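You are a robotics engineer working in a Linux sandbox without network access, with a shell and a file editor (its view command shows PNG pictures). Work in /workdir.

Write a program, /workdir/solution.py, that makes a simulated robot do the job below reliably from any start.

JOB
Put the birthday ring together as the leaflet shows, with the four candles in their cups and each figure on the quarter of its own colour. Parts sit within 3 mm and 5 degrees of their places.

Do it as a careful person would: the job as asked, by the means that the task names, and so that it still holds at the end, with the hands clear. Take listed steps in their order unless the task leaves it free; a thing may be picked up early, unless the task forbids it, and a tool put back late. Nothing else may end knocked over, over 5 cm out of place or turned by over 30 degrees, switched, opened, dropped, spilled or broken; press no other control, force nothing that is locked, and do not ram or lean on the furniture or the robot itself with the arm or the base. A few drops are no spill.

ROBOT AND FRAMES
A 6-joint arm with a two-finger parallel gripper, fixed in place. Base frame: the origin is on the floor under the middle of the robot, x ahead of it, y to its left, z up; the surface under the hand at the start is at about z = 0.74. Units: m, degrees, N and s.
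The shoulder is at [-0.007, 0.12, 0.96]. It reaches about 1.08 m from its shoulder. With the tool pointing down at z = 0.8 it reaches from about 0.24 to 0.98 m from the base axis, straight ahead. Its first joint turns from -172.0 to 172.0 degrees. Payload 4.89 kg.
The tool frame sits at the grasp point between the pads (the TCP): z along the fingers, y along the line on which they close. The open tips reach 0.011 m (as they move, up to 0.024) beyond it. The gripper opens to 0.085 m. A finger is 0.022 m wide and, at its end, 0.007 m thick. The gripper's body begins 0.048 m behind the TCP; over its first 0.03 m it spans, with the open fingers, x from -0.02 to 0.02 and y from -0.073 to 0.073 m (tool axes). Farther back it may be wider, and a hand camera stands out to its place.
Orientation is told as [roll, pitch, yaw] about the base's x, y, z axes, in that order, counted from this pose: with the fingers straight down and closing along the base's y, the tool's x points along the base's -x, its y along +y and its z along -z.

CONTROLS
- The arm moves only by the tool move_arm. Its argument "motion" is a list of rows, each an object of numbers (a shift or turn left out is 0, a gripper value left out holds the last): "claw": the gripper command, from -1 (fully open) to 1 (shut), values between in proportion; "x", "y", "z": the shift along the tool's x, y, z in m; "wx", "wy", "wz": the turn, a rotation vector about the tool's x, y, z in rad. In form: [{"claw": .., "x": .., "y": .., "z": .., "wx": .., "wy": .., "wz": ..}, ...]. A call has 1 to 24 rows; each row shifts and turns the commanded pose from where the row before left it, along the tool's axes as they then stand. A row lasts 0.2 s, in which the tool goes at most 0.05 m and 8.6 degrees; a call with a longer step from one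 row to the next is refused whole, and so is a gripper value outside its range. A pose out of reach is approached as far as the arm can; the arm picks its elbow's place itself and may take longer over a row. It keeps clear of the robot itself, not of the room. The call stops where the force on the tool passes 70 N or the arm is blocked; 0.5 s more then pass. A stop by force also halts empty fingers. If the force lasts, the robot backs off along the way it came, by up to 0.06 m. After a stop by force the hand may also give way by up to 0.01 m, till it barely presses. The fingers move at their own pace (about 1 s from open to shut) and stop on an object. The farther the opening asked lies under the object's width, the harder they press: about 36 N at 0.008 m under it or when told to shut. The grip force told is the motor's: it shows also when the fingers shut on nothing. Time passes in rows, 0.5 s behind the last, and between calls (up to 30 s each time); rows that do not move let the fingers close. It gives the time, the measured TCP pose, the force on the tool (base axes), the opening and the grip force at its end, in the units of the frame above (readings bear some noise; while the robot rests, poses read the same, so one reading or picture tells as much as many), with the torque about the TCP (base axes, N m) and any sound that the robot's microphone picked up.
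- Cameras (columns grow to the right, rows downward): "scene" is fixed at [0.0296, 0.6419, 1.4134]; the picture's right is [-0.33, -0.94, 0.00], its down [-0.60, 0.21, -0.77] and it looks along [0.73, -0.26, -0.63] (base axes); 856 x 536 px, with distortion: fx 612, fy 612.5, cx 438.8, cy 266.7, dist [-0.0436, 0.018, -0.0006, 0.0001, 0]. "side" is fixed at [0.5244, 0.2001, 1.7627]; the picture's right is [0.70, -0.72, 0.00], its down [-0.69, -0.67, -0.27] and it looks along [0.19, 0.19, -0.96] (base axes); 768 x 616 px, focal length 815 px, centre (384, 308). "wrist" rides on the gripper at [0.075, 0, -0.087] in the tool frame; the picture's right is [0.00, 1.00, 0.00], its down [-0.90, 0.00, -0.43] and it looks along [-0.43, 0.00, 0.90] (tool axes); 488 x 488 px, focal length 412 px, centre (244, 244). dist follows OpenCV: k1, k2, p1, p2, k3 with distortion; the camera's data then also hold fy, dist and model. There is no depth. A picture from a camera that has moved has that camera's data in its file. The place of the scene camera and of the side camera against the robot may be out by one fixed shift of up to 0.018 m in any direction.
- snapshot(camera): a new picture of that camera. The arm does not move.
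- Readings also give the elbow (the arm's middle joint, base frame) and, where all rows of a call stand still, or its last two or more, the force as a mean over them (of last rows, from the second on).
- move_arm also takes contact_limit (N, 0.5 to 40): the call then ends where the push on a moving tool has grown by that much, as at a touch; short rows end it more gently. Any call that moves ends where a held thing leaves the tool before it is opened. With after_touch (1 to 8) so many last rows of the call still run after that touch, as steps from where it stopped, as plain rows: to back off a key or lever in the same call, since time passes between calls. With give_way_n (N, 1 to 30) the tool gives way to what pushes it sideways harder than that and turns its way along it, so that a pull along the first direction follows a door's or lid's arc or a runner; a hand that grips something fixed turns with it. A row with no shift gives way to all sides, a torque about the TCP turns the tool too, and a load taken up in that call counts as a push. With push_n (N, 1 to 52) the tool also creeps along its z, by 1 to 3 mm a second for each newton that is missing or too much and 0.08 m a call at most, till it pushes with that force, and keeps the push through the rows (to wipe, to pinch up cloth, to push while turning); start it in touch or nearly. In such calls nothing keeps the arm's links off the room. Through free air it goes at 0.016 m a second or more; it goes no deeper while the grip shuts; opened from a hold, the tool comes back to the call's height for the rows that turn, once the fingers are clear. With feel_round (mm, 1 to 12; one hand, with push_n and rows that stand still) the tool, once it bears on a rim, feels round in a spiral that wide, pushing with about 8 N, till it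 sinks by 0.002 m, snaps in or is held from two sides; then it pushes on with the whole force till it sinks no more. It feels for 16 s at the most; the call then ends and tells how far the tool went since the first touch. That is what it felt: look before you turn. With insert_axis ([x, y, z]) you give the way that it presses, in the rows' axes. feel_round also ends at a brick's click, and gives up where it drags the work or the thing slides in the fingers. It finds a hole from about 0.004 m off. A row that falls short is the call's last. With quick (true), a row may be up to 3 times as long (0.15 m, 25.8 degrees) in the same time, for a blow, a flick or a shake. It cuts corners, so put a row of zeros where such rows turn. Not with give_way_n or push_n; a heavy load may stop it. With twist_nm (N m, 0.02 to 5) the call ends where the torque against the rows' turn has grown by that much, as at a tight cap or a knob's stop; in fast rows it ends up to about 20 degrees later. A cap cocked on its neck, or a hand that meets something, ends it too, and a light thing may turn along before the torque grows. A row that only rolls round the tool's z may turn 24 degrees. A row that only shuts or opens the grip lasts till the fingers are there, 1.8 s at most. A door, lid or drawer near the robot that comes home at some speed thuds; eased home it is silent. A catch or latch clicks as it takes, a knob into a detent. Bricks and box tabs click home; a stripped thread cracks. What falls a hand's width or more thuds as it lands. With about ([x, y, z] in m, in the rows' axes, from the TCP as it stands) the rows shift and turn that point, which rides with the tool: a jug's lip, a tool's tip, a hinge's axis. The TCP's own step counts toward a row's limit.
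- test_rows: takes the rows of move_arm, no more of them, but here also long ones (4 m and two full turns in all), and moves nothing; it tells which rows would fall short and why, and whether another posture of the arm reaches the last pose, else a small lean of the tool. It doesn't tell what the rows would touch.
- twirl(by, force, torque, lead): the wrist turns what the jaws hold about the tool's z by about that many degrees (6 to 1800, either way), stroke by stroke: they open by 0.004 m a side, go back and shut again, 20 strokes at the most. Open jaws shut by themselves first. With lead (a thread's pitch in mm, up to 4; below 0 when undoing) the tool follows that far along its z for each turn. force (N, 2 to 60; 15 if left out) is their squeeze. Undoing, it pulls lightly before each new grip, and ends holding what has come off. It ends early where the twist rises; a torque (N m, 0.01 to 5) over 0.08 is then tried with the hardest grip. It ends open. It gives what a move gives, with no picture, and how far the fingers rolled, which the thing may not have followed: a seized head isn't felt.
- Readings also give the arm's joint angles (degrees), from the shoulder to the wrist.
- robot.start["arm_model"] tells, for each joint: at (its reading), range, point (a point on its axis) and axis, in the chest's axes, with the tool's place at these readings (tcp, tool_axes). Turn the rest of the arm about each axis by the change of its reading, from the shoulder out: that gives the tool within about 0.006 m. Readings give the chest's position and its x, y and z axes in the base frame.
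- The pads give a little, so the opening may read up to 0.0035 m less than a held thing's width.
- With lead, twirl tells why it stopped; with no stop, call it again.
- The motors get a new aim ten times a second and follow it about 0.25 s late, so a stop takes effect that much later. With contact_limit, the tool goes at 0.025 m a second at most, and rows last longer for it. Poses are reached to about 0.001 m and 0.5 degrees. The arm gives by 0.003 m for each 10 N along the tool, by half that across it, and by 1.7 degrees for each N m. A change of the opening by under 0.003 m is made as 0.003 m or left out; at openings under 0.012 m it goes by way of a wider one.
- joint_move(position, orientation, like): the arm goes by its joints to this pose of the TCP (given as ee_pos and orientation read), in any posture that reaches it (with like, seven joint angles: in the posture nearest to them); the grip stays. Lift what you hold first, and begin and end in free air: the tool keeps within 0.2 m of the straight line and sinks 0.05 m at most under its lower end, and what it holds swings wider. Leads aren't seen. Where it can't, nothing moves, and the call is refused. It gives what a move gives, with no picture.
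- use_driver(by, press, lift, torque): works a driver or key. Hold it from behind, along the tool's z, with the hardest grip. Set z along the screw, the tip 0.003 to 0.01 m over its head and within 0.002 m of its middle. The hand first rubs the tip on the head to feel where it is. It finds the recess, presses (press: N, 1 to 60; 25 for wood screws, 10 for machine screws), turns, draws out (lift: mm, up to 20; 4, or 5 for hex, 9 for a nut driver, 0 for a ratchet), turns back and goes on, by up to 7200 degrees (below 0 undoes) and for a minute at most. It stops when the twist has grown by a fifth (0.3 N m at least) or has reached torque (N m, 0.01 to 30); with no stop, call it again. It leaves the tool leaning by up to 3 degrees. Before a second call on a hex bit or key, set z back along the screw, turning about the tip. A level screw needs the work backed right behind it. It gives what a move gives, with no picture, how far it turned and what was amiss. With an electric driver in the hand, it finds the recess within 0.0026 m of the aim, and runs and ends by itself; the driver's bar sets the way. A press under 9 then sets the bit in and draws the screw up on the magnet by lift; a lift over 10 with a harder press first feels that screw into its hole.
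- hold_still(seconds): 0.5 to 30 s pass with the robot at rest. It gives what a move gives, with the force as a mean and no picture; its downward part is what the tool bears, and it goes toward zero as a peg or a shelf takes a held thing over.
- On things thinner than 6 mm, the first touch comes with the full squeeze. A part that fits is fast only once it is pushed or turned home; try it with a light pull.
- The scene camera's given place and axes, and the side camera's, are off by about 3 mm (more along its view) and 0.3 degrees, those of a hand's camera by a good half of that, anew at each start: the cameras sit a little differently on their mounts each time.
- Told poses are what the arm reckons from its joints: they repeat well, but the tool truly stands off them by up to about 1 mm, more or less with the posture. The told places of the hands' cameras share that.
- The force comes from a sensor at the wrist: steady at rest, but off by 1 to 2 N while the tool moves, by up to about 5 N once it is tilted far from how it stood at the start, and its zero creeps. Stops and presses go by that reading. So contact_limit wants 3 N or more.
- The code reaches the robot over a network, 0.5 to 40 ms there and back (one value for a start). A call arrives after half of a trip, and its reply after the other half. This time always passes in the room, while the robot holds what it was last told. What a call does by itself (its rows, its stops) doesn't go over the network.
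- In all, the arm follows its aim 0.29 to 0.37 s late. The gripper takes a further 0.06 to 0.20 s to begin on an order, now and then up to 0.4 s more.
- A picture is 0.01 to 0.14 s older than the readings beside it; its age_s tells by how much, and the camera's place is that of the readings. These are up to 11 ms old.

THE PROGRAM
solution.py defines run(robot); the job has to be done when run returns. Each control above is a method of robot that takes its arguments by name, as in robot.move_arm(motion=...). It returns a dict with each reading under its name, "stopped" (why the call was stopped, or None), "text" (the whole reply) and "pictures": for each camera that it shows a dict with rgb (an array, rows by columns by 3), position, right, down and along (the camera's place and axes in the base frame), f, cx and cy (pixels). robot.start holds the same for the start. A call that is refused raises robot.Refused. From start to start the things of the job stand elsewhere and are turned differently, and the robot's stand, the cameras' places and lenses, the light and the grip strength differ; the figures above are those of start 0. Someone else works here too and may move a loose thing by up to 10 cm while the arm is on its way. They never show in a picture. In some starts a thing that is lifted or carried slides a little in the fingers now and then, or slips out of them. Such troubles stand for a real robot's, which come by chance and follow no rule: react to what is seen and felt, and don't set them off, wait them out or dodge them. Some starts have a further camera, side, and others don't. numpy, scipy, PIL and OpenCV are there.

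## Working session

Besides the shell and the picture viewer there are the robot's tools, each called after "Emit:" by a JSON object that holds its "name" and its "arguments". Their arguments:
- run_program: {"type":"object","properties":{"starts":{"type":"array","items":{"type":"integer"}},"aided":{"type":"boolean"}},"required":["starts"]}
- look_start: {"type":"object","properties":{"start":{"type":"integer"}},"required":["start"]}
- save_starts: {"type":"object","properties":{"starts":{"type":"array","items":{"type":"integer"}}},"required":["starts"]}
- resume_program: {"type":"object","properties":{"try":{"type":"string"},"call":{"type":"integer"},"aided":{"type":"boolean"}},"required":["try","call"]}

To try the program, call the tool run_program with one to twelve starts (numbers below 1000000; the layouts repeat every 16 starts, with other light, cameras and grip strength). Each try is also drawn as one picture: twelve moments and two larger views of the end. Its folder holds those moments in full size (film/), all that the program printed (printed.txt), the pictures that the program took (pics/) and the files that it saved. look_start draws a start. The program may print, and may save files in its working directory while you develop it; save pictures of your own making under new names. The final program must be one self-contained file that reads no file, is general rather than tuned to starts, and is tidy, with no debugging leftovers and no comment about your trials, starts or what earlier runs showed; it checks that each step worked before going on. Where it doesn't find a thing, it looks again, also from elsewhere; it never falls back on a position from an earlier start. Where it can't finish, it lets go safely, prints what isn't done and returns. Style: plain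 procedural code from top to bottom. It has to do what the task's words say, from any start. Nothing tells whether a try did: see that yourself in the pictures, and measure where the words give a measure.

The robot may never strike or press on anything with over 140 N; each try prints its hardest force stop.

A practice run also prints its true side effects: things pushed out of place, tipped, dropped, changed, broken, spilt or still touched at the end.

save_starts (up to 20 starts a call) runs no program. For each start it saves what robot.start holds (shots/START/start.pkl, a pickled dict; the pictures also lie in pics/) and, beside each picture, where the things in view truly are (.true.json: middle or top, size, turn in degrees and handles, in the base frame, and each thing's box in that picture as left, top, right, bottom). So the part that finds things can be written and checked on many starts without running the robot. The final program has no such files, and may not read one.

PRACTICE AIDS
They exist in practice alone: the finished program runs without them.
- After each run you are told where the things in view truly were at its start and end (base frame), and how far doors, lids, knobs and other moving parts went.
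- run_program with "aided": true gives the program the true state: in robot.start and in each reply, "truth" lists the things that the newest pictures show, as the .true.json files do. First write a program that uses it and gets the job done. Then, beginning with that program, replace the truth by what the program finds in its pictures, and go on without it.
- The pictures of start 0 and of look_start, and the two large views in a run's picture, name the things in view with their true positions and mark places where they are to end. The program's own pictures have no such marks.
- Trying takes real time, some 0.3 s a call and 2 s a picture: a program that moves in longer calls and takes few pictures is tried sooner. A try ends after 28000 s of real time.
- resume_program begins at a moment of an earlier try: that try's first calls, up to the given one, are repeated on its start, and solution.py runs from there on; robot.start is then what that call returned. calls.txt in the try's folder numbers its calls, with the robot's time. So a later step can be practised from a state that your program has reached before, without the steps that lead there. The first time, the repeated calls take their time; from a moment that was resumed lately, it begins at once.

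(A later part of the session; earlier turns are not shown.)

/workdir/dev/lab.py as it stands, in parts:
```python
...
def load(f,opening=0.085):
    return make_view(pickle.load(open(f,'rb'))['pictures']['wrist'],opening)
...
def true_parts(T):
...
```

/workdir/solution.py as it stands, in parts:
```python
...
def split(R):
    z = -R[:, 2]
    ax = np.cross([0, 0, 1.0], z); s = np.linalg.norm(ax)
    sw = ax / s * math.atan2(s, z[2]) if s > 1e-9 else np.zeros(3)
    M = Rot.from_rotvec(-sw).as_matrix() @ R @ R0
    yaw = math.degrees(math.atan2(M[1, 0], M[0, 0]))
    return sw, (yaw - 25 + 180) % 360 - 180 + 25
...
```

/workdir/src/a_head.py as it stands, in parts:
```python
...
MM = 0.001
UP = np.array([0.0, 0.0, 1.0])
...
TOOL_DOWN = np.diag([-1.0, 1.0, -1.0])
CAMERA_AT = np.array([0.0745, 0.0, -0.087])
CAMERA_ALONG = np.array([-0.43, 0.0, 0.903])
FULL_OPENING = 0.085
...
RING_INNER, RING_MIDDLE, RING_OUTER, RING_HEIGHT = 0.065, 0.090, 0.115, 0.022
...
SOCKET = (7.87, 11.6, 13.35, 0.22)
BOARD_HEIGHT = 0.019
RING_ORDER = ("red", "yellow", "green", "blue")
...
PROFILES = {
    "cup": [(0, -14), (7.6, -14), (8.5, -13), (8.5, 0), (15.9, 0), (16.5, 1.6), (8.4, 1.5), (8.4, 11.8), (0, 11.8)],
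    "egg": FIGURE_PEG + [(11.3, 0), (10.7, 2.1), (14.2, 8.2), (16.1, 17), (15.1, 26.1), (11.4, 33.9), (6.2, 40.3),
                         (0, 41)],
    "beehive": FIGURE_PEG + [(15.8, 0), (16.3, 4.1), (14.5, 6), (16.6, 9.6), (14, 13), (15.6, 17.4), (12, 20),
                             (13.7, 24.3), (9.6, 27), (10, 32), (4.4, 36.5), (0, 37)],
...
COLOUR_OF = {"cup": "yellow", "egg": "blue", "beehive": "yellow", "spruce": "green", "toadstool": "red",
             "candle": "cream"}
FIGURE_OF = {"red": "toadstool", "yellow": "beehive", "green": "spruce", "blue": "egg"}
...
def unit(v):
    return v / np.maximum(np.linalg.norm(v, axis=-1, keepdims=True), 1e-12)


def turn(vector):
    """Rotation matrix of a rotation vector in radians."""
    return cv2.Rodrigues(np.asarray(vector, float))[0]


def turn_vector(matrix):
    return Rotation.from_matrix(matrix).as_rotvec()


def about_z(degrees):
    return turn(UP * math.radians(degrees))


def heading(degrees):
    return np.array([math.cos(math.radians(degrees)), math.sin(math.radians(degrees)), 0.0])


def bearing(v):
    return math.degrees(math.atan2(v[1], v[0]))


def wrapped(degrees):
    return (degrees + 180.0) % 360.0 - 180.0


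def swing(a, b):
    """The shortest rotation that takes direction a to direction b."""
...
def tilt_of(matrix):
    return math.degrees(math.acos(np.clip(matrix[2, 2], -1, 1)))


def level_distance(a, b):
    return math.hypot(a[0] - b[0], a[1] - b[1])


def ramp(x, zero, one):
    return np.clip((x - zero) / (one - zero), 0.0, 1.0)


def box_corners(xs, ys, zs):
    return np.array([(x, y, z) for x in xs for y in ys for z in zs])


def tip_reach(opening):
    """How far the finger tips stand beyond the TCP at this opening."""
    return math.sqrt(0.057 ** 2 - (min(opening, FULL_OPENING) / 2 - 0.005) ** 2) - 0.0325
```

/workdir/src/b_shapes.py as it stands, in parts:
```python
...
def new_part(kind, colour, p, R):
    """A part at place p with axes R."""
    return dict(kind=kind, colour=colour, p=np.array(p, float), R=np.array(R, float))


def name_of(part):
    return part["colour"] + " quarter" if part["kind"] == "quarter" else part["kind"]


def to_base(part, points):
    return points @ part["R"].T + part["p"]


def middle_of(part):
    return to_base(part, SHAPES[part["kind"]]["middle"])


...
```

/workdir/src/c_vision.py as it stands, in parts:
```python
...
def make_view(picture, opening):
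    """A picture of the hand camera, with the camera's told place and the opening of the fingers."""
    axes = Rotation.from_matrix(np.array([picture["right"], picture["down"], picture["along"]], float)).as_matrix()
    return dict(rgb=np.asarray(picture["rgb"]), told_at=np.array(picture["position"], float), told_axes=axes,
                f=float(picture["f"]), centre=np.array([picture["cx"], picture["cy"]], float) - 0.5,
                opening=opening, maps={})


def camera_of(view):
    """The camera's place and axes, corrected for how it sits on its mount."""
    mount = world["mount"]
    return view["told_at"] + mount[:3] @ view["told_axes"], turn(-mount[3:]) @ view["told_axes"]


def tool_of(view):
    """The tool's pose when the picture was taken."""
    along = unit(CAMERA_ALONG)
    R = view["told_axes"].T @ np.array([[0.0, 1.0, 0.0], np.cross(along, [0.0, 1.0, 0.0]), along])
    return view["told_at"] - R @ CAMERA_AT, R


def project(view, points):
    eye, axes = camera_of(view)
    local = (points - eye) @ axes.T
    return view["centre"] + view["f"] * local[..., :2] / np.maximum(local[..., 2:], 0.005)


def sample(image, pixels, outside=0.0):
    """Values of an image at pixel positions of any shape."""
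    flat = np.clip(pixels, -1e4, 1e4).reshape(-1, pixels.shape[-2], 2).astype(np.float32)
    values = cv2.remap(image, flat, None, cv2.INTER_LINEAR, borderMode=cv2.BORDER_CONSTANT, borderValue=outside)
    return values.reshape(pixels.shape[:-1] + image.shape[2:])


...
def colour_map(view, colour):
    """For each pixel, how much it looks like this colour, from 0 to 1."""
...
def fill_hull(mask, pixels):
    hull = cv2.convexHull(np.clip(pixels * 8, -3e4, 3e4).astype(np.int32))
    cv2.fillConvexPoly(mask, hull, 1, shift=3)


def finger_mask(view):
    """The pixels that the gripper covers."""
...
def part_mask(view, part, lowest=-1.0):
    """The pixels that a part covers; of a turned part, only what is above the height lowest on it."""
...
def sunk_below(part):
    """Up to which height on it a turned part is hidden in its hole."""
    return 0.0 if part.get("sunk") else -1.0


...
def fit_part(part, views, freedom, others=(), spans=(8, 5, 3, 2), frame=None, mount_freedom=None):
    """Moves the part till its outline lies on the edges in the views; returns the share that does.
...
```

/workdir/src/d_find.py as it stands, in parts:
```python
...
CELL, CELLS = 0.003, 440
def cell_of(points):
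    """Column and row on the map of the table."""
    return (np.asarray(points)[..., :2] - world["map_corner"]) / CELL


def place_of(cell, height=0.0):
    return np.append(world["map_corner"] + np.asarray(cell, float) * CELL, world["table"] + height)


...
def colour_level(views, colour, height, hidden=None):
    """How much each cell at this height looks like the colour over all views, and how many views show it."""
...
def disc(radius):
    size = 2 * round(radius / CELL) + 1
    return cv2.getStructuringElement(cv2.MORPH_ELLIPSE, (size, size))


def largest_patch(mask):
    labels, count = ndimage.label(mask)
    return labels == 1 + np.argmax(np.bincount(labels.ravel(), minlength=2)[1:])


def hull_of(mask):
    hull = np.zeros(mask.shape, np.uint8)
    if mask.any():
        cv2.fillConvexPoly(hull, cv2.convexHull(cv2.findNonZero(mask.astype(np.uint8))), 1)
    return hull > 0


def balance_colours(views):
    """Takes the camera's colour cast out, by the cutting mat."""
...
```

```bash
cd /workdir && sed -i 's/CAMERA_AT = np.array(\[0.0745, 0.0, -0.087\])/CAMERA_AT = np.array([0.075, 0.0, -0.087])/; s/CAMERA_ALONG = np.array(\[-0.43, 0.0, 0.903\])/CAMERA_ALONG = np.array([-0.4303, 0.0, 0.9027])/; s/^BOARD_HEIGHT = 0.019/BOARD_HEIGHT, BOARD_HALF = 0.019, 0.127\nLEAFLET_HALF, LEAFLET_SLOPE, LEAFLET_HEIGHT = 0.212, 1.8, 0.27/' src/a_head.py && cat >> src/d_find.py <<'EOF'

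def rectangle(x0, x1, y0, y1):
    return np.array([(x0, y0, 0), (x1, y0, 0), (x1, y1, 0), (x0, y1, 0)], float)


def best_match(evidence, layers, angles):
    """Where and how turned a pattern fits the evidence best: score, cell and angle.

    The pattern is painted from layers of (polygon, value); its positive and its negative area count alike.
    """
    half = int(max(np.linalg.norm(polygon, axis=1).max() for polygon, _ in layers) / CELL) + 2
    left, top, width, height = cv2.boundingRect((evidence > 0.2).astype(np.uint8))
    best = (-1.0, (0, 0), 0.0)
    if width == 0:
        return best
    padded = cv2.copyMakeBorder(evidence.astype(np.float32), half, half, half, half, cv2.BORDER_CONSTANT)
    window = padded[top:top + height + 2 * half, left:left + width + 2 * half]
    for angle in angles:
        pattern = np.zeros((2 * half + 1, 2 * half + 1), np.float32)
        for polygon, value in layers:
            corners = (polygon @ about_z(angle).T)[:, :2] / CELL + half
            cv2.fillPoly(pattern, [np.round(corners * 8).astype(np.int32)], float(value), shift=3)
        pattern /= np.where(pattern > 0, np.sum(pattern > 0), np.sum(pattern < 0)).astype(np.float32)
        _, score, _, cell = cv2.minMaxLoc(cv2.matchTemplate(window, pattern, cv2.TM_CCORR))
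        if score > best[0]:
            best = (score, (cell[0] + left, cell[1] + top), angle)
    return best


def ground_height(points, margin=0.0):
    """Height of the table, the boards and the leaflet under points, their edges grown by margin."""
    height = np.zeros(points.shape[:-1])
    for centre, axes in world["boards"]:
        on_board = np.abs((points - centre) @ axes[:, :2]).max(axis=-1) < BOARD_HALF + margin
        height = np.where(on_board, BOARD_HEIGHT, height)
    if world["leaflet"] is not None:
        local = (points - world["leaflet"][0]) @ world["leaflet"][1]
        rise = np.clip((local[..., 1] + margin) * LEAFLET_SLOPE, 0, LEAFLET_HEIGHT)
        height = np.maximum(height, rise * (np.abs(local[..., 0]) < LEAFLET_HALF + margin))
    return world["table"] + height


def map_table(views):
    """Finds the mat, the two boards and the leaflet."""
    mat, count = colour_level(views, "mat", 0.0)
    table = hull_of(largest_patch(cv2.morphologyEx((mat > 0.6).astype(np.uint8), cv2.MORPH_OPEN, disc(0.015))))
    white = colour_level(views, "white", 0.0)[0] - mat
    raised, raised_count = colour_level(views, "mat", BOARD_HEIGHT)
    wood = (1 - 2 * raised) * np.minimum(raised_count, 1) * table
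    layers = [(rectangle(-s, s, -s, s), value) for s, value in
              ((BOARD_HALF + 0.028, -1), (BOARD_HALF + 0.006, 0), (BOARD_HALF - 0.004, 1), (0.08, 0))]
    places = np.dstack([*(np.mgrid[:CELLS, :CELLS][::-1] * CELL + world["map_corner"][:, None, None]), mat * 0])
    world.update(boards=[], leaflet=None)
    for _ in range(2):
        score, cell, angle = best_match(wood, layers, np.arange(0, 90, 1.5))
        if score > 1.0:
            world["boards"].append((place_of(cell), about_z(angle)))
            wood[ground_height(places) > world["table"]] = 0
    white[ground_height(places, 0.02) > world["table"]] = 0
    layers = [(rectangle(-LEAFLET_HALF - 0.04, LEAFLET_HALF + 0.04, -0.018, 0.02), -1),
              (rectangle(-LEAFLET_HALF - 0.006, LEAFLET_HALF + 0.006, -0.003, 0.03), 0),
              (rectangle(-LEAFLET_HALF + 0.004, LEAFLET_HALF - 0.004, 0.003, 0.05), 1)]
    facing = bearing(place_of((CELLS / 2, CELLS / 2))) - 90
    score, cell, angle = best_match(white * cv2.dilate(table.astype(np.uint8), disc(0.03)), layers,
                                    facing + np.arange(-75, 76, 1.5))
    if score > 0.6:
        world["leaflet"] = (place_of(cell), about_z(angle))
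    world["searched"] = table & (ground_height(places) < world["table"] + 1.1 * BOARD_HEIGHT)
    world["on_table"] = ndimage.distance_transform_edt(table) * CELL


def leaflet_mask(view):
    mask = np.zeros(view["rgb"].shape[:2], np.uint8)
    if world["leaflet"] is not None:
        rises = np.linspace(0, LEAFLET_HEIGHT, 12)
        sheet = np.array([(x, z / LEAFLET_SLOPE, z) for x in np.linspace(-1, 1, 12) * LEAFLET_HALF for z in rises])
        sheet = sheet @ world["leaflet"][1].T + world["leaflet"][0]
        eye, axes = camera_of(view)
        sheet = sheet[(sheet - eye) @ axes[2] > 0.05]
        if len(sheet) > 2:
            fill_hull(mask, project(view, sheet))
    return mask


# ---------------------------------------------------------------- finding the parts

def shows(view, part):
    """Whether the part's middle lies in the picture."""
    pixel = project(view, middle_of(part))
    return bool(np.all((pixel > 10) & (pixel < np.array(view["rgb"].shape[1::-1]) - 10)))


def nearest_views(views, part, count=4):
    """The views that show the part best."""
    def worth(view):
        covered = sample(finger_mask(view), project(view, to_base(part, SHAPES[part["kind"]]["skin"][::7])), 1.0)
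        return (1 - covered.mean()) / np.linalg.norm(middle_of(part) - view["told_at"])
    return sorted((view for view in views if shows(view, part)), key=worth, reverse=True)[:count]


def find_quarter(views, colour, others):
    shape = SHAPES["quarter"]
    middle = shape["middle"] * [1, 1, 0]
    outline = shape["corners"] - middle
    around = np.array([r * heading(a) for r, way in ((RING_OUTER + 0.018, 1), (RING_INNER - 0.018, -1))
                       for a in np.linspace(30, 152, 20)[::way]]) - middle
    layers = [(around, -1), (outline, 1)]
    hidden = [leaflet_mask(view) for view in views]
    best, best_share = None, 0.45
    for height in (0.0, BOARD_HEIGHT):
        level, count = colour_level(views, colour, height + RING_HEIGHT, hidden)
        score, cell, angle = best_match(level * world["searched"], layers, np.arange(0, 360, 4))
        if score < 0.4:
            continue
        part = new_part("quarter", colour, place_of(cell, height) - about_z(angle) @ middle, about_z(angle))
        near = nearest_views(views, part)
        share = fit_part(part, near, [8, 8, 4, 0, 0, 6], others, spans=(8, 6, 4, 3, 2)) if near else 0.0
        if near and share < 0.7:
            tilted = dict(part)
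            tilted_share = fit_part(tilted, near, [8, 8, 8, 8, 8, 6], others, spans=(12, 10, 8, 6, 4, 3, 2))
            if tilted_share > share + 0.1:
                part, share = tilted, tilted_share
        if share > best_share:
            best, best_share = part, share
            part["share"] = share
    return best


def resting_poses(kind):
    """The ways a turned part can lie on a level top: its tilt, and how high its seat point then is."""
    profile = SHAPES[kind]["profile"]
    hull = cv2.convexHull((profile / MM).astype(np.float32))[:, 0] * MM
    poses = []
    for a, b in zip(hull, np.roll(hull, -1, axis=0)):
        down = unit(np.array([b[1] - a[1], a[0] - b[0]]))
        if np.linalg.norm(b - a) > 0.007 and down[0] > -0.5 and down[1] > -0.95:
            poses.append((math.degrees(math.atan2(down[0], -down[1])), float(down @ a)))
    return poses


def body_likeness(part, views):
    """How much the pictures show the part's colour where it is supposed to be."""
    skin = SHAPES[part["kind"]]["skin"]
    if part["kind"] not in ("cup", "candle") or part.get("sunk"):
        skin = skin[skin[:, 2] >= (0.024 if part["kind"] == "toadstool" else 0.0)]
    points = to_base(part, skin[::2] * [0.8, 0.8, 1.0])
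    total = count = 0.0
    for view in views:
        pixels = project(view, points)
        shown = 1 - sample(finger_mask(view), pixels, 1.0).astype(np.float32)
        total += np.sum(sample(colour_map(view, part["colour"]), pixels) * shown)
        count += shown.sum()
    return total / max(count, 1.0)


def guesses_at(kind, spot, views):
    """The likeliest poses of a part of this kind whose body was seen at spot: upright first, then lying."""
    ground = float(ground_height(spot))
    foot = -SHAPES[kind]["profile"][0, 1]
    upright = new_part(kind, COLOUR_OF[kind], [spot[0], spot[1], max(ground, world["table"] + foot)], np.eye(3))
    upright["sunk"] = ground > world["table"]
    yield upright
    body = UP * {"cup": 0.0, "toadstool": 0.031}.get(kind, SHAPES[kind]["middle"][2] + 0.003)
    lying = []
    for tilt, height in resting_poses(kind):
        for angle in range(0, 360, 15):
            R = about_z(angle) @ turn([0, math.radians(tilt), 0])
            for slide in ((-0.03, -0.015, 0, 0.015, 0.03) if kind == "candle" else (0,)):
                p = spot - R @ (body + slide * UP)
                lying.append(new_part(kind, COLOUR_OF[kind], [p[0], p[1], ground + height], R))
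    scores = np.array([body_likeness(part, views) for part in lying])
    for _ in range(4):
        best = int(np.argmax(scores))
        if scores[best] < 0.45:
            return
        scores[[part["R"][:, 2] @ lying[best]["R"][:, 2] > 0.85 for part in lying]] = 0
        yield lying[best]


def identify(kinds, spot, views, others):
    """The part, of one of these kinds, that best explains a patch of colour at spot; or None."""
    near = nearest_views(views, new_part("cup", "yellow", spot, np.eye(3)))
    best, best_share = None, 0.0
    guesses = [guesses_at(kind, spot, near) for kind in kinds]
    while near and guesses:
        for source in list(guesses):
            part = next(source, None)
            if part is None:
                guesses.remove(source)
                continue
            freedom = [8, 8, 1.5, 0, 0, 0] if part.get("sunk") else [8, 8, 6, 10, 10, 10]
            share = fit_part(part, near, freedom, others, spans=(10, 7, 5, 3, 2))
            share *= ramp(body_likeness(part, near), 0.2, 0.55)
            if share > best_share + (0.08 if best is not None and best.get("sunk") and not part.get("sunk") else 0):
                best, best_share = part, share
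        if best is not None and best.get("sunk") and best_share > 0.62:
            break
    if best_share < 0.42 or best["seen"] < 40:
        return None
    best["share"] = best_share
    return best


def overlapping(part, others):
    """Whether a turned part would stand in the same space as one of the others."""
    axis = to_base(part, np.linspace(*SHAPES[part["kind"]]["profile"][[0, -1], 1], 9)[:, None] * UP)
    for other in others:
        if other["kind"] != "quarter":
            theirs = to_base(other, np.linspace(*SHAPES[other["kind"]]["profile"][[0, -1], 1], 9)[:, None] * UP)
            if np.linalg.norm(axis[:, None] - theirs, axis=2).min() < 0.011:
                return True
    return False


def find_small_parts(views, wanted, known):
    """Looks for the wanted kinds of turned parts, among what the known parts do not explain."""
    found = []
    wanted = list(wanted)
    for colour in ("red", "yellow", "green", "blue", "cream"):
        heights = (0.035, 0.055, 0.075, 0.09) if colour == "cream" else (0.024, 0.034, 0.046)
        searches = [heights, (0.021,), (0.01,), (0.03,)] if colour == "yellow" else [heights, (0.01,), (0.03,)]
        for heights in searches:
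            if not any(COLOUR_OF[kind] == colour for kind in wanted):
                break
            hidden = []
            for view in views:
                mask = leaflet_mask(view)
                for part in known + found:
                    if part["colour"] == colour:
                        mask = mask | part_mask(view, part, sunk_below(part))
                hidden.append(cv2.dilate(mask, np.ones((5, 5), np.uint8)))
            levels = [colour_level(views, colour, height, hidden) for height in heights]
            evidence = np.mean([level * ramp(count, -1, 2) for level, count in levels], axis=0) * world["searched"]
            evidence = cv2.GaussianBlur(evidence, (0, 0), 1.2 if colour == "cream" else 2.2)
            for _ in range(7):
                kinds = sorted({kind for kind in wanted if COLOUR_OF[kind] == colour})
                _, peak, _, cell = cv2.minMaxLoc(evidence)
                if peak < 0.3 or not kinds:
                    break
                cv2.circle(evidence, cell, round(0.022 / CELL), 0, -1)
                part = identify(kinds, place_of(cell, np.mean(heights)), views, known + found)
                if part is not None and not overlapping(part, known + found):
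                    found.append(part)
                    wanted.remove(part["kind"])
    return found

EOF
cat > dev/t6.py <<'EOF'
exec(open('/workdir/dev/lab.py').read())
print({k:[(round(a),round(b*1000)) for a,b in resting_poses(k)] for k in PROFILES})
for d in sorted(glob.glob(sys.argv[1])):
    T=true_parts(pickle.load(open(d+'/truth.pkl','rb')))
    vs=[load(f) for f in sorted(glob.glob(d+'/sw*.pkl'))]
    world['map_corner']=np.array([0.65,0.38])-CELL*CELLS/2
    t=time.time(); balance_colours(vs); map_table(vs); t1=time.time()
    parts=[]
    for c in RING_ORDER:
        q=find_quarter(vs,c,parts)
        if q: parts.append(q)
    t2=time.time()
    parts+=find_small_parts(vs,['cup']*4+['candle']*4+list(FIGURE_OF.values()),parts)
    print(d,len(parts),'t %.1f %.1f %.1f'%(t1-t,t2-t1,time.time()-t2),[(c[:2].round(3).tolist(),round(bearing(a[:,0]))) for c,a in world['boards']+[world['leaflet']]])
    o=[]
    for q in parts:
        e=min(np.linalg.norm(middle_of(q)-middle_of(t)) for t in T if name_of(t)==name_of(q))
        o.append('%s %.2f e%.0f%s'%(name_of(q)[:5],q['share'],e*1000,'' if q.get('sunk') or q['kind']=='quarter' else ' TILT%.0f'%tilt_of(q['R'])))
    print('   ',' | '.join(o))
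EOF
python3 dev/t6.py 'runs/007_*'
```

```text
{'cup': [(60, 14), (128, 14), (180, 12)], 'egg': [(64, 10), (71, 11), (78, 12), (96, 18), (115, 25), (129, 30)], 'beehive': [(50, 12), (97, 18), (105, 20), (116, 23), (141, 31)], 'spruce': [(60, 11), (101, 20), (106, 22), (119, 30)], 'toadstool': [(61, 11), (75, 12), (99, 22), (127, 33), (155, 40)], 'candle': [(90, 6), (113, 36)]}
runs/007_start0 16 t 0.8 1.2 1.5 [([0.563, 0.614], 42), ([0.932, 0.227], 42), ([0.905, 0.515], -42)]
    red q 0.88 e3 | yello 0.86 e2 | green 0.91 e4 | blue  0.92 e5 | toads 0.81 e2 | beehi 0.88 e2 | cup 0.91 e2 | cup 0.96 e2 | cup 0.69 e14 TILT118 | cup 0.64 e17 TILT79 | spruc 0.86 e3 TILT2 | egg 0.85 e3 | candl 0.87 e3 | candl 0.97 e3 | candl 0.88 e2 | candl 0.89 e3
runs/007_start11 16 t 0.9 1.1 0.9 [([0.851, 0.236], 44), ([0.446, 0.65], 48), ([0.848, 0.488], -42)]
    red q 0.92 e4 | yello 0.83 e4 | green 0.88 e5 | blue  0.85 e5 | toads 0.87 e4 | beehi 0.83 e4 | cup 0.93 e3 | cup 0.87 e3 | cup 0.89 e4 | cup 0.59 e7 TILT67 | spruc 0.97 e3 | egg 0.81 e3 | candl 0.93 e3 | candl 0.98 e4 | candl 0.90 e4 | candl 0.95 e4
runs/007_start12 16 t 0.8 1.2 1.0 [([0.557, 0.548], 44), ([0.953, 0.143], 45), ([0.914, 0.428], -45)]
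    red q 0.85 e4 | yello 0.84 e4 | green 0.85 e5 | blue  0.94 e6 | toads 0.49 e6 TILT126 | beehi 0.73 e3 | cup 0.90 e3 | cup 0.60 e11 TILT117 | cup 0.93 e4 | cup 0.95 e4 | spruc 0.95 e2 | egg 0.77 e3 | candl 0.85 e1 | candl 0.89 e4 | candl 0.91 e4 | candl 0.74 e18
runs/007_start13 16 t 1.0 1.1 0.8 [([0.824, 0.206], 44), ([0.416, 0.62], 42), ([0.779, 0.518], -48)]
    red q 0.87 e2 | yello 0.91 e2 | green 0.87 e2 | blue  0.84 e3 | toads 0.71 e2 | beehi 0.84 e2 | cup 0.83 e3 | cup 0.81 e3 | cup 0.84 e3 | cup 0.80 e3 | spruc 0.94 e2 | egg 0.90 e2 | candl 0.66 e1 | candl 0.77 e2 | candl 0.93 e2 | candl 0.93 e2
runs/007_start2 16 t 0.9 1.3 0.8 [([0.38, 0.581], 44), ([0.773, 0.185], 44), ([0.752, 0.476], -46)]
    red q 0.86 e2 | yello 0.82 e2 | green 0.80 e3 | blue  0.83 e2 | toads 0.81 e2 | beehi 0.89 e2 | cup 0.91 e4 | cup 0.88 e4 | cup 0.94 e3 | cup 0.95 e15 TILT67 | spruc 0.90 e1 TILT2 | egg 0.78 e2 | candl 0.89 e2 | candl 0.91 e2 | candl 0.91 e1 | candl 0.91 e2
runs/007_start9 15 t 0.8 1.2 1.4 [([0.521, 0.581], 44), ([0.92, 0.176], 45), ([0.866, 0.5], -49)]
    red q 0.97 e7 | yello 0.93 e5 | green 0.87 e4 | blue  0.91 e5 | toads 0.91 e3 | beehi 0.91 e1 | cup 0.86 e2 | cup 0.83 e2 | cup 0.84 e3 | spruc 0.89 e4 | egg 0.95 e2 | candl 1.00 e3 | candl 0.99 e3 | candl 1.00 e6 | candl 0.56 e18
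```

```bash
cd /workdir && python3 - <<'EOF'
s=open('src/d_find.py').read()
s=s.replace('''    upright = new_part(kind, COLOUR_OF[kind], [spot[0], spot[1], max(ground, world["table"] + foot)], np.eye(3))
    upright["sunk"] = ground > world["table"]
    yield upright
''','''    seat = np.array([spot[0], spot[1], max(ground, world["table"] + foot)])
    shifts = box_corners(np.arange(-0.016, 0.017, 0.004), np.arange(-0.016, 0.017, 0.004), (0,))
    upright = [dict(new_part(kind, COLOUR_OF[kind], seat + shift, np.eye(3)), sunk=ground > world["table"])
               for shift in shifts]
    yield max(upright, key=lambda part: body_likeness(part, views) - 2 * level_distance(part["p"], seat))
''')
open('src/d_find.py','w').write(s)
EOF
cat > src/e_move.py <<'EOF'

# ---------------------------------------------------------------- the arm

class Trouble(Exception):
    """A step did not go as it should."""


def tool_axes(yaw, lean=0.0):
    """Fingers closing level and across the heading yaw, their tips swung towards it by lean."""
    return about_z(yaw) @ turn([0, -math.radians(lean), 0]) @ TOOL_DOWN


def angles_of(R):
    return Rotation.from_matrix(R @ TOOL_DOWN).as_euler("xyz", degrees=True)


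def axes_of(angles):
    return Rotation.from_euler("xyz", angles, degrees=True).as_matrix() @ TOOL_DOWN


def measure_arm(start):
    """The arm's lengths, from the model that the robot gives."""
    model = start["arm_model"]
    points, axes = np.array(model["point"]), np.array(model["axis"])
    across = axes[1]
    upper, fore = (np.linalg.norm(np.cross(points[b] - points[a], across)) for a, b in ((1, 3), (3, 4)))
    world["arm"] = dict(foot=np.array(start["chest position"]) + points[0], length=upper + fore,
                        offset=(points[5] - points[0]) @ across, wrist=abs((points[6] - points[5]) @ axes[5]),
                        hand=(np.array(model["tcp"]) - points[5]) @ axes[6], roll=model["range"][6][1])


def posture(p, R):
    """For a tool pose: the reach to spare, the first and the last joint's angle, and the wrist's three joints."""
    arm = world["arm"]
    centre = p - arm["hand"] * R[:, 2]
    out = centre - arm["foot"]
    first = bearing(out) - math.degrees(math.asin(min(1.0, arm["offset"] / math.hypot(out[0], out[1]))))
    across = heading(first + 90)
    onward = np.cross(R[:, 2], across)
    bend = np.linalg.norm(onward)
    onward = unit(onward)
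    joint = centre - arm["wrist"] * onward
    stretch = np.linalg.norm(joint - arm["offset"] * across - arm["foot"])
    spare = min(arm["length"] - stretch, stretch - 0.25, 0.2 * (bend - 0.4))
    last = math.degrees(math.atan2(onward @ R[:, 1], -onward @ R[:, 0]))
    return spare, first, last, np.array([centre, joint, joint - arm["offset"] * across])


def reachable(p, R, spare=0.012):
    left, _, last, _ = posture(p, R)
    return left > spare and abs(last) < world["arm"]["roll"] - 700 * spare


def path_between(p0, R0, p1, R1, step=0.04, degrees=7.0):
    """Poses along the straight way between two, turning the way round that the last joint allows."""
    a0, a1 = angles_of(R0), angles_of(R1)
    (_, first0, last0, _), (_, first1, last1, _) = posture(p0, R0), posture(p1, R1)
    expected = (first1 - first0) - (last1 - last0)
    a1[2] = a0[2] + expected + wrapped(a1[2] - a0[2] - expected)
    count = max(1, math.ceil(max(np.linalg.norm(p1 - p0) / step, np.linalg.norm(a1 - a0) / degrees)))
    return [(p0 + (p1 - p0) * k / count, axes_of(a0 + (a1 - a0) * k / count)) for k in range(count + 1)]


def rows_along(poses):
    rows = []
    for (p0, R0), (p1, R1) in zip(poses, poses[1:]):
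        values = [*((p1 - p0) @ R0), *turn_vector(R0.T @ R1)]
        rows.append(dict(zip(("x", "y", "z", "wx", "wy", "wz"), map(float, values))))
    return rows


def claw_for(opening):
    return float(np.clip(1 - 2 * opening / FULL_OPENING, -1, 1))


def take_readings(reply):
    world["told_at"] = np.array(reply["ee_pos"], float)
    world.update(at=world["told_at"] - world["bias"], axes=axes_of(reply["orientation"]),
                 opening=float(reply["grip_width"]), force=np.array(reply["ft_force"], float))
    world["time"] = reply["t"]  # DEV
    return reply["stopped"]


def send(robot, rows, **options):
    """Runs the rows; returns why they were stopped, or None."""
    for first in range(0, len(rows), 24):
        reply = robot.move_arm(motion=rows[first:first + 24], **options)
        stopped = take_readings(reply)
        log("  move", len(rows), options, "t", reply["t"], world["at"].round(4), reply["orientation"], "F", reply["ft_force"], "w", reply["grip_width"], reply["grasp_force"], stopped, extra(reply))  # DEV
        if stopped:
            return stopped
    return None


def move_to(robot, p, R, opening=None, step=0.04, **options):
    """Goes straight to a pose; returns why it was stopped, or None."""
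    rows = rows_along(path_between(world["at"], world["axes"], p, R, step))
    if opening is not None:
        rows[0]["claw"] = claw_for(opening)
    return send(robot, rows, **options)


def settle_at(robot, p, R):
    """Corrects what is left over after a move."""
    for _ in range(3):
        log("   settle", ((world["at"] - p) * 1000).round(2), np.degrees(turn_vector(world["axes"] @ R.T)).round(2))  # DEV
        if level_distance(world["at"], p) < 0.00022 and np.linalg.norm(turn_vector(world["axes"].T @ R)) < 0.003:
            return
        move_to(robot, p, R)


def set_opening(robot, opening):
    send(robot, [{"claw": claw_for(opening)}])


def take_picture(robot):
    """A new view from the hand camera, which also tells the tool's pose more finely than the readings."""
    view = make_view(robot.snapshot(camera="wrist")["pictures"]["wrist"], world["opening"])
    world["at"], world["axes"] = tool_of(view)
    world["offsets"].append(world["told_at"] - world["at"])
    world["bias"] = np.median(world["offsets"], axis=0)
    keep_view(view)  # DEV
    return view


# ---------------------------------------------------------------- keeping clear

def hand_boxes(opening):
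    """The hand as boxes in the tool frame, as (low, high) corners; all but the pads have some room added."""
    half, tip = opening / 2, tip_reach(opening)
    boxes = [((-0.024, -half - 0.046, -0.08), (0.024, half + 0.046, -0.045)),
             ((-0.044, -0.044, -0.2), (0.044, 0.044, -0.074)),
             ((-0.068, -0.024, -0.13), (0.0, 0.024, -0.072)),
             ((0.04, -0.019, -0.125), (0.102, 0.019, -0.076))]
    for width, depth, front, back in ((0.011, 0.008, tip, tip - 0.02), (0.012, 0.019, tip - 0.014, tip - 0.04),
                                      (0.022, 0.034, tip - 0.036, -0.05)):
        boxes += [((-width, half, back), (width, half + depth, front)),
                  ((-width, -half - depth, back), (width, -half, front))]
    return np.array(boxes)


def distance_to_boxes(points, boxes):
    beyond = np.maximum(boxes[:, 0] - points[:, None], points[:, None] - boxes[:, 1])
    return float(np.min(np.linalg.norm(np.maximum(beyond, 0), axis=2) + np.minimum(beyond.max(axis=2), 0)))


def ground_clearance(points):
    """How far points are clear of the table, the boards and the leaflet, above or beside them."""
    rise = points[:, 2] - ground_height(points, 0.002)
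    for margin in (-0.002, -0.006):
        rise = np.maximum(rise, np.minimum(margin, points[:, 2] - ground_height(points, margin)))
    return float(rise.min())


def clearance(p, R, opening, parts, carried=None):
    """The least gap between the hand, with what it carries, and everything else."""
    boxes = hand_boxes(opening)
    shares = box_corners((0, 0.5, 1), (0, 0.5, 1), (0, 1))
    points = (boxes[:, None, 0] + shares * (boxes[:, None, 1] - boxes[:, None, 0])).reshape(-1, 3) @ R.T + p
    wrist = posture(p, R)[3]
    gap = min(ground_clearance(points), float(np.min(wrist[:, 2] - 0.075 - ground_height(wrist, 0.07))))
    load = None
    if carried is not None:
        load = to_base(carried, SHAPES[carried["kind"]]["skin"][::3]) @ R.T + p
        gap = min(gap, ground_clearance(load))
    for part in parts:
        if np.linalg.norm(middle_of(part) - p) < 0.4:
            skin = to_base(part, SHAPES[part["kind"]]["skin"][::2])
            gap = min(gap, distance_to_boxes((skin - p) @ R, boxes),
                      float(np.linalg.norm(skin[:, None] - wrist, axis=2).min()) - 0.075)
            if load is not None and np.linalg.norm(middle_of(part) - p) < 0.22:
                gap = min(gap, float(np.linalg.norm(skin[::2, None] - load, axis=2).min()) - 0.003)
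    return gap


def standing_parts():
    """The parts that are not in the hand."""
    return [part for part in world["parts"] if part is not world["held"]]


def raised(p, R, height):
    """The place at this height over p, drawn in towards the robot as far as the arm's reach asks."""
    above = np.array([p[0], p[1], max(p[2], height)])
    for _ in range(30):
        if posture(above, R)[0] > 0.008:
            break
        above = above - 0.005 * unit((above - world["arm"]["foot"]) * [1, 1, 0])
    return above


def travel(robot, p, R, opening=None):
    """Goes to a pose in free air: up as far as need be, across, and down."""
    start, start_axes = world["at"], world["axes"]
    width = max(world["opening"], opening or 0.0)
    carried = world["in_hand"] if world["held"] is not None else None
    needed = min(0.02, *(clearance(*pose, width, standing_parts(), carried) - 0.002
                         for pose in ((start, start_axes), (p, R))))
    for height in np.arange(min(start[2], p[2]), world["table"] + 0.36, 0.015):
        high_start, high_end = raised(start, start_axes, height), raised(p, R, height)
        across = [(raised(q, Q, 0.0), Q) for q, Q in path_between(high_start, start_axes, high_end, R, 0.03)]
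        if all(clearance(q, Q, width, standing_parts(), carried) > needed for q, Q in across[::-1]):
            break
    poses = [(start, start_axes)]
    for q, Q in across + [(p, R)]:
        if np.linalg.norm(q - poses[-1][0]) > 1e-5 or np.abs(Q - poses[-1][1]).max() > 1e-5:
            poses += path_between(*poses[-1], q, Q, 0.04, 7.5)[1:]
    rows = rows_along(poses) + [{"x": 0.0}]
    if opening is not None:
        rows[0]["claw"] = claw_for(opening)
    stopped = send(robot, rows)
    check_hold()
    if not stopped and np.linalg.norm(world["at"] - p) > 0.004:
        stopped = move_to(robot, p, R)
    if stopped or np.linalg.norm(world["at"] - p) > 0.004:
        raise Trouble("the arm did not get through: %s" % stopped)


def check_hold():
    """Raises if the part that should be in the fingers is gone."""
    part = world["held"]
    if part is not None and world["opening"] < world["held_width"] - 0.0045:
        world["held"] = None
        part["lost"] = True
        raise Trouble("the %s slipped out of the fingers" % name_of(part))

EOF
cat > src/f_plan.py <<'EOF'

# ---------------------------------------------------------------- choosing grips

# Where a turned part is gripped: height on it, width there, the most of the pads that lies beyond
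# that height, and the height of what the finger tips must stay above (all in mm).
GRIPS = {"cup": (9.0, 16.8, 6.0, 1.2), "egg": (17.0, 32.2, 12.0, 0.0), "beehive": (9.6, 33.2, 8.0, 0.0),
         "spruce": (10.0, 36.2, 8.0, 0.0), "toadstool": (25.0, 37.8, 12.0, 0.0), "candle": (56.0, 12.7, 21.0, 0.0)}
FINGER_ROOM = 0.016


def width_of(part):
    return RING_OUTER - RING_INNER if part["kind"] == "quarter" else GRIPS[part["kind"]][1] * MM


def lies(part):
    return tilt_of(part["R"]) > 28


def grip_pose(part, grip):
    """The tool's pose for a grip: (turn about the part, lean, where on a quarter)."""
    yaw, lean, where = grip
    tip = tip_reach(width_of(part))
    sine, cosine = abs(math.sin(math.radians(lean))), math.cos(math.radians(lean))
    if part["kind"] == "quarter":
        R = part["R"] @ tool_axes(where - 90 + yaw, lean)
        tips = to_base(part, (RING_MIDDLE - 0.0005) * heading(where) + (0.004 + 0.011 * sine) * UP)
        return tips - tip * R[:, 2] + 0.008 * (R[:, 2] + cosine * part["R"][:, 2]), R
    height, _, depth, floor = (value * MM for value in GRIPS[part["kind"]])
    axis = part["R"][:, 2]
    if not lies(part):
        R = swing(UP, axis) @ tool_axes(yaw, lean)
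        depth = min(depth, (height - floor - 0.0025 - 0.011 * sine) / cosine)
        return part["p"] + height * axis + (depth - tip) * R[:, 2], R
    R = tool_axes(bearing(axis) + yaw, lean)
    point = part["p"] + height * axis
    depth = min(depth, (point[2] - float(ground_height(point)) - 0.002 - 0.011 * sine) / cosine)
    if part["kind"] == "cup":
        return lying_cup_grip(part, R, tip), R
    return point + (depth - tip) * R[:, 2], R


def lying_cup_grip(part, R, tip):
    """The TCP for a lying cup: the pads' lower corner just over the flange and a little past the axis."""
    axis = part["R"][:, 2]
    side = -np.sign(R[:, 0] @ axis)
    past = unit(np.cross(R[:, 1], axis))
    corner = part["p"] + 0.003 * axis + 0.003 * past * -np.sign(past[2])
    return corner - tip * R[:, 2] - side * 0.011 * R[:, 0]


def possible_grips(part):
    """All grips to be considered, each with what speaks against it."""
    if part["kind"] == "quarter":
        return [(0.05 * abs(lean) + 0.04 * abs(where - 90), (yaw, lean, where)) for yaw in (0, 180)
                for lean in range(-25, 26, 5) for where in (90, 82, 98, 106, 114)]
    if lies(part):
        return [(0.01 * abs(lean), (yaw, lean, 0)) for yaw in (0, 180) for lean in range(-55, 56, 5)]
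    most = 15 if part["kind"] == "cup" else 30
    return [(0.05 * abs(lean) + 0.002 * abs(wrapped(yaw - bearing(part["p"]))), (yaw, lean, 0))
            for yaw in range(0, 360, 15) for lean in range(-most, most + 1, 5)]


def relative(part, p, R):
    """The part in the frame of a tool at p, R."""
    return dict(part, p=(part["p"] - p) @ R, R=R.T @ part["R"], sunk=False)


def carried_to(in_hand, p, R):
    """The part in the hand when the tool is at p, R."""
    return dict(in_hand, p=p + R @ in_hand["p"], R=R @ in_hand["R"])


def tool_for(in_hand, target, yaw=None):
    """The tool pose that brings the part in the hand to its target; a turned part with the hand at yaw."""
    if in_hand["kind"] == "quarter":
        R = target["R"] @ in_hand["R"].T
    else:
        R = swing(TOOL_DOWN @ in_hand["R"][:, 2], target["R"][:, 2]) @ TOOL_DOWN
        R = turn(target["R"][:, 2] * math.radians(yaw - angles_of(R)[2])) @ R
    return target["p"] - R @ in_hand["p"], R


def pose_cost(p, R, part, others):
    """What speaks against gripping or letting go at this pose; infinite if it cannot be done."""
    if not (reachable(p, R) and reachable(p + 0.045 * UP, R, 0.007) and reachable(p - 0.07 * R[:, 2], R, 0.005)):
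        return math.inf
    opening = width_of(part) + FINGER_ROOM
    gap = min(clearance(p, R, opening, others), clearance(p - 0.025 * R[:, 2], R, opening, others))
    beside = clearance(p + 0.012 * UP, R, opening + 0.008, others)
    if gap < -0.005:
        return math.inf
    return 1500 * max(0.0, 0.0015 - gap) + 150 * max(0.0, 0.01 - beside) + 40 * max(0.0, 0.03 - posture(p, R)[0])


def best_setting(in_hand, target, others):
    """The best way to hold the hand at the target: its cost and the hand's yaw."""
    if in_hand["kind"] == "quarter":
        return pose_cost(*tool_for(in_hand, target), in_hand, others), None
    inward = bearing(world["site"]["p"] - target["p"])
    best = (math.inf, None)
    for turned in (0, 180, 15, -15, 165, -165, 30, -30, 150, -150, 50, -50, 130, -130, 70, -70, 110, -110, 90, -90):
        cost = 0.01 * min(abs(turned), 180 - abs(turned))
        if cost >= best[0]:
            break
        cost += pose_cost(*tool_for(in_hand, target, inward + turned), in_hand, others)
        if cost < best[0]:
            best = (cost, inward + turned)
    return best


def choose_grip(part, target, avoid=()):
    """The best grip that both picks the part up and brings it to the target: its cost, and the grip or None."""
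    others = [other for other in world["parts"] if other is not part]
    best, settings = (math.inf, None), {}
    for cost, grip in sorted(possible_grips(part)):
        if cost >= best[0]:
            break
        p, R = grip_pose(part, grip)
        cost += pose_cost(p, R, part, others) + 2.0 * sum(abs(wrapped(grip[0] - g[0])) < 40 for g in avoid)
        if cost >= best[0]:
            continue
        key = grip if part["kind"] == "quarter" or lies(part) else grip[1]
        if key not in settings:
            in_hand = relative(part, p, R)
            slant = math.degrees(math.acos(np.clip(-in_hand["R"][2, 2], -1, 1)))
            settings[key] = math.inf
            if slant < 62:
                settings[key] = best_setting(in_hand, target, others)[0] + 0.03 * slant * lies(part)
        if cost + settings[key] < best[0]:
            best = (cost + settings[key], grip)
    return best


def room_for_ring(centre, others):
    """How much room a ring with its middle here has to the boards, the leaflet, the table's edge and the parts."""
    room = float(sample(world["on_table"].astype(np.float32), cell_of(centre)[None, None])[0, 0]) - 0.02
    for radius in np.arange(0.04, 0.2, 0.01):
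        circle = centre + radius * np.array([heading(a) for a in range(0, 360, 10)])
        if ground_height(circle).max() > world["table"]:
            room = min(room, radius - 0.005)
            break
    for part in others:
        skin = to_base(part, SHAPES[part["kind"]]["skin"][::4])
        room = min(room, float(np.linalg.norm((skin - centre)[:, :2], axis=1).min()))
    return room - RING_OUTER


def choose_site(quarters):
    """A free place for the ring, well within reach, and turned so that every quarter can be set in."""
    red = quarters["red"]
    others = [part for part in world["parts"] if part is not red]
    sites = []
    for offset in box_corners(np.arange(-0.45, 0.451, 0.02), np.arange(-0.45, 0.451, 0.02), (0,)):
        centre = red["p"] * [1, 1, 0] + world["table"] * UP + offset
        reach = level_distance(centre, world["arm"]["foot"])
        if 0.45 < reach < 0.76:
            room = room_for_ring(centre, others)
            sites.append((60 * max(0.0, 0.055 - room) + 500 * max(0.0, 0.012 - room) + 20 * max(0.0, abs(reach - 0.6) - 0.04)
                          + 2 * np.linalg.norm(offset), tuple(centre)))
    centre = np.array(min(sites)[1])
    best = (math.inf, None)
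    for turned in (0, 20, -20, 40, -40, 60, -60, 90, -90):
        cost = 0.01 * abs(turned)
        if cost >= best[0]:
            break
        yaw = bearing(red["R"][:, 0]) + turned
        for k, colour in enumerate(RING_ORDER):
            if colour in quarters and cost < best[0]:
                cost += min(50.0, choose_grip(quarters[colour], dict(p=centre, R=about_z(yaw + 90 * k)))[0])
        if cost < best[0]:
            best = (cost, dict(p=centre, R=about_z(yaw)))
    return best[1]

EOF
cat > dev/devhead.py <<'EOF'

import pickle, time
_LOG = open("log.txt", "w")
_N = [0]
def log(*a):
    print(*a, file=_LOG, flush=True)
def extra(reply):
    known = ("t:", "ee_pos", "orientation", "ft_force", "torque", "grip_width", "grasp_force", "joint", "elbow", "chest")
    return " | ".join(l for l in reply["text"].split("\n") if not l.startswith(known))
def keep_view(view):
    _N[0] += 1
    view["n"] = _N[0]
    log(" picture", _N[0])
    st = {k: v for k, v in world.items() if k not in ("searched", "on_table", "offsets", "views")}
    pickle.dump((dict(view, rgb=None, maps={}), st), open("v%03d.pkl" % _N[0], "wb"))
def pose_text(part):
    return "%s p %s tilt %.1f yaw %.2f" % (name_of(part), part["p"].round(4), tilt_of(part["R"]), bearing(part["R"][:, 0 if part["kind"] == "quarter" else 2]))
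EOF
cat > build.sh <<'EOF'
#!/bin/bash
# build.sh [final]
cd /workdir
if [ "$1" = final ]; then cat src/*.py | grep -v '# DEV$' > solution.py
else cat src/*.py dev/devhead.py $1 > solution.py; fi
python3 -m py_compile solution.py && wc -l solution.py
EOF
chmod +x build.sh; ls runs/007_start2/pics | head -12 | tr '\n' ' '
```

```text
000_scene.json 000_scene.png 000_side.json 000_side.png 000_wrist.json 000_wrist.png 002_wrist.json 002_wrist.png 005_wrist.json 005_wrist.png 007_wrist.json 007_wrist.png 
```

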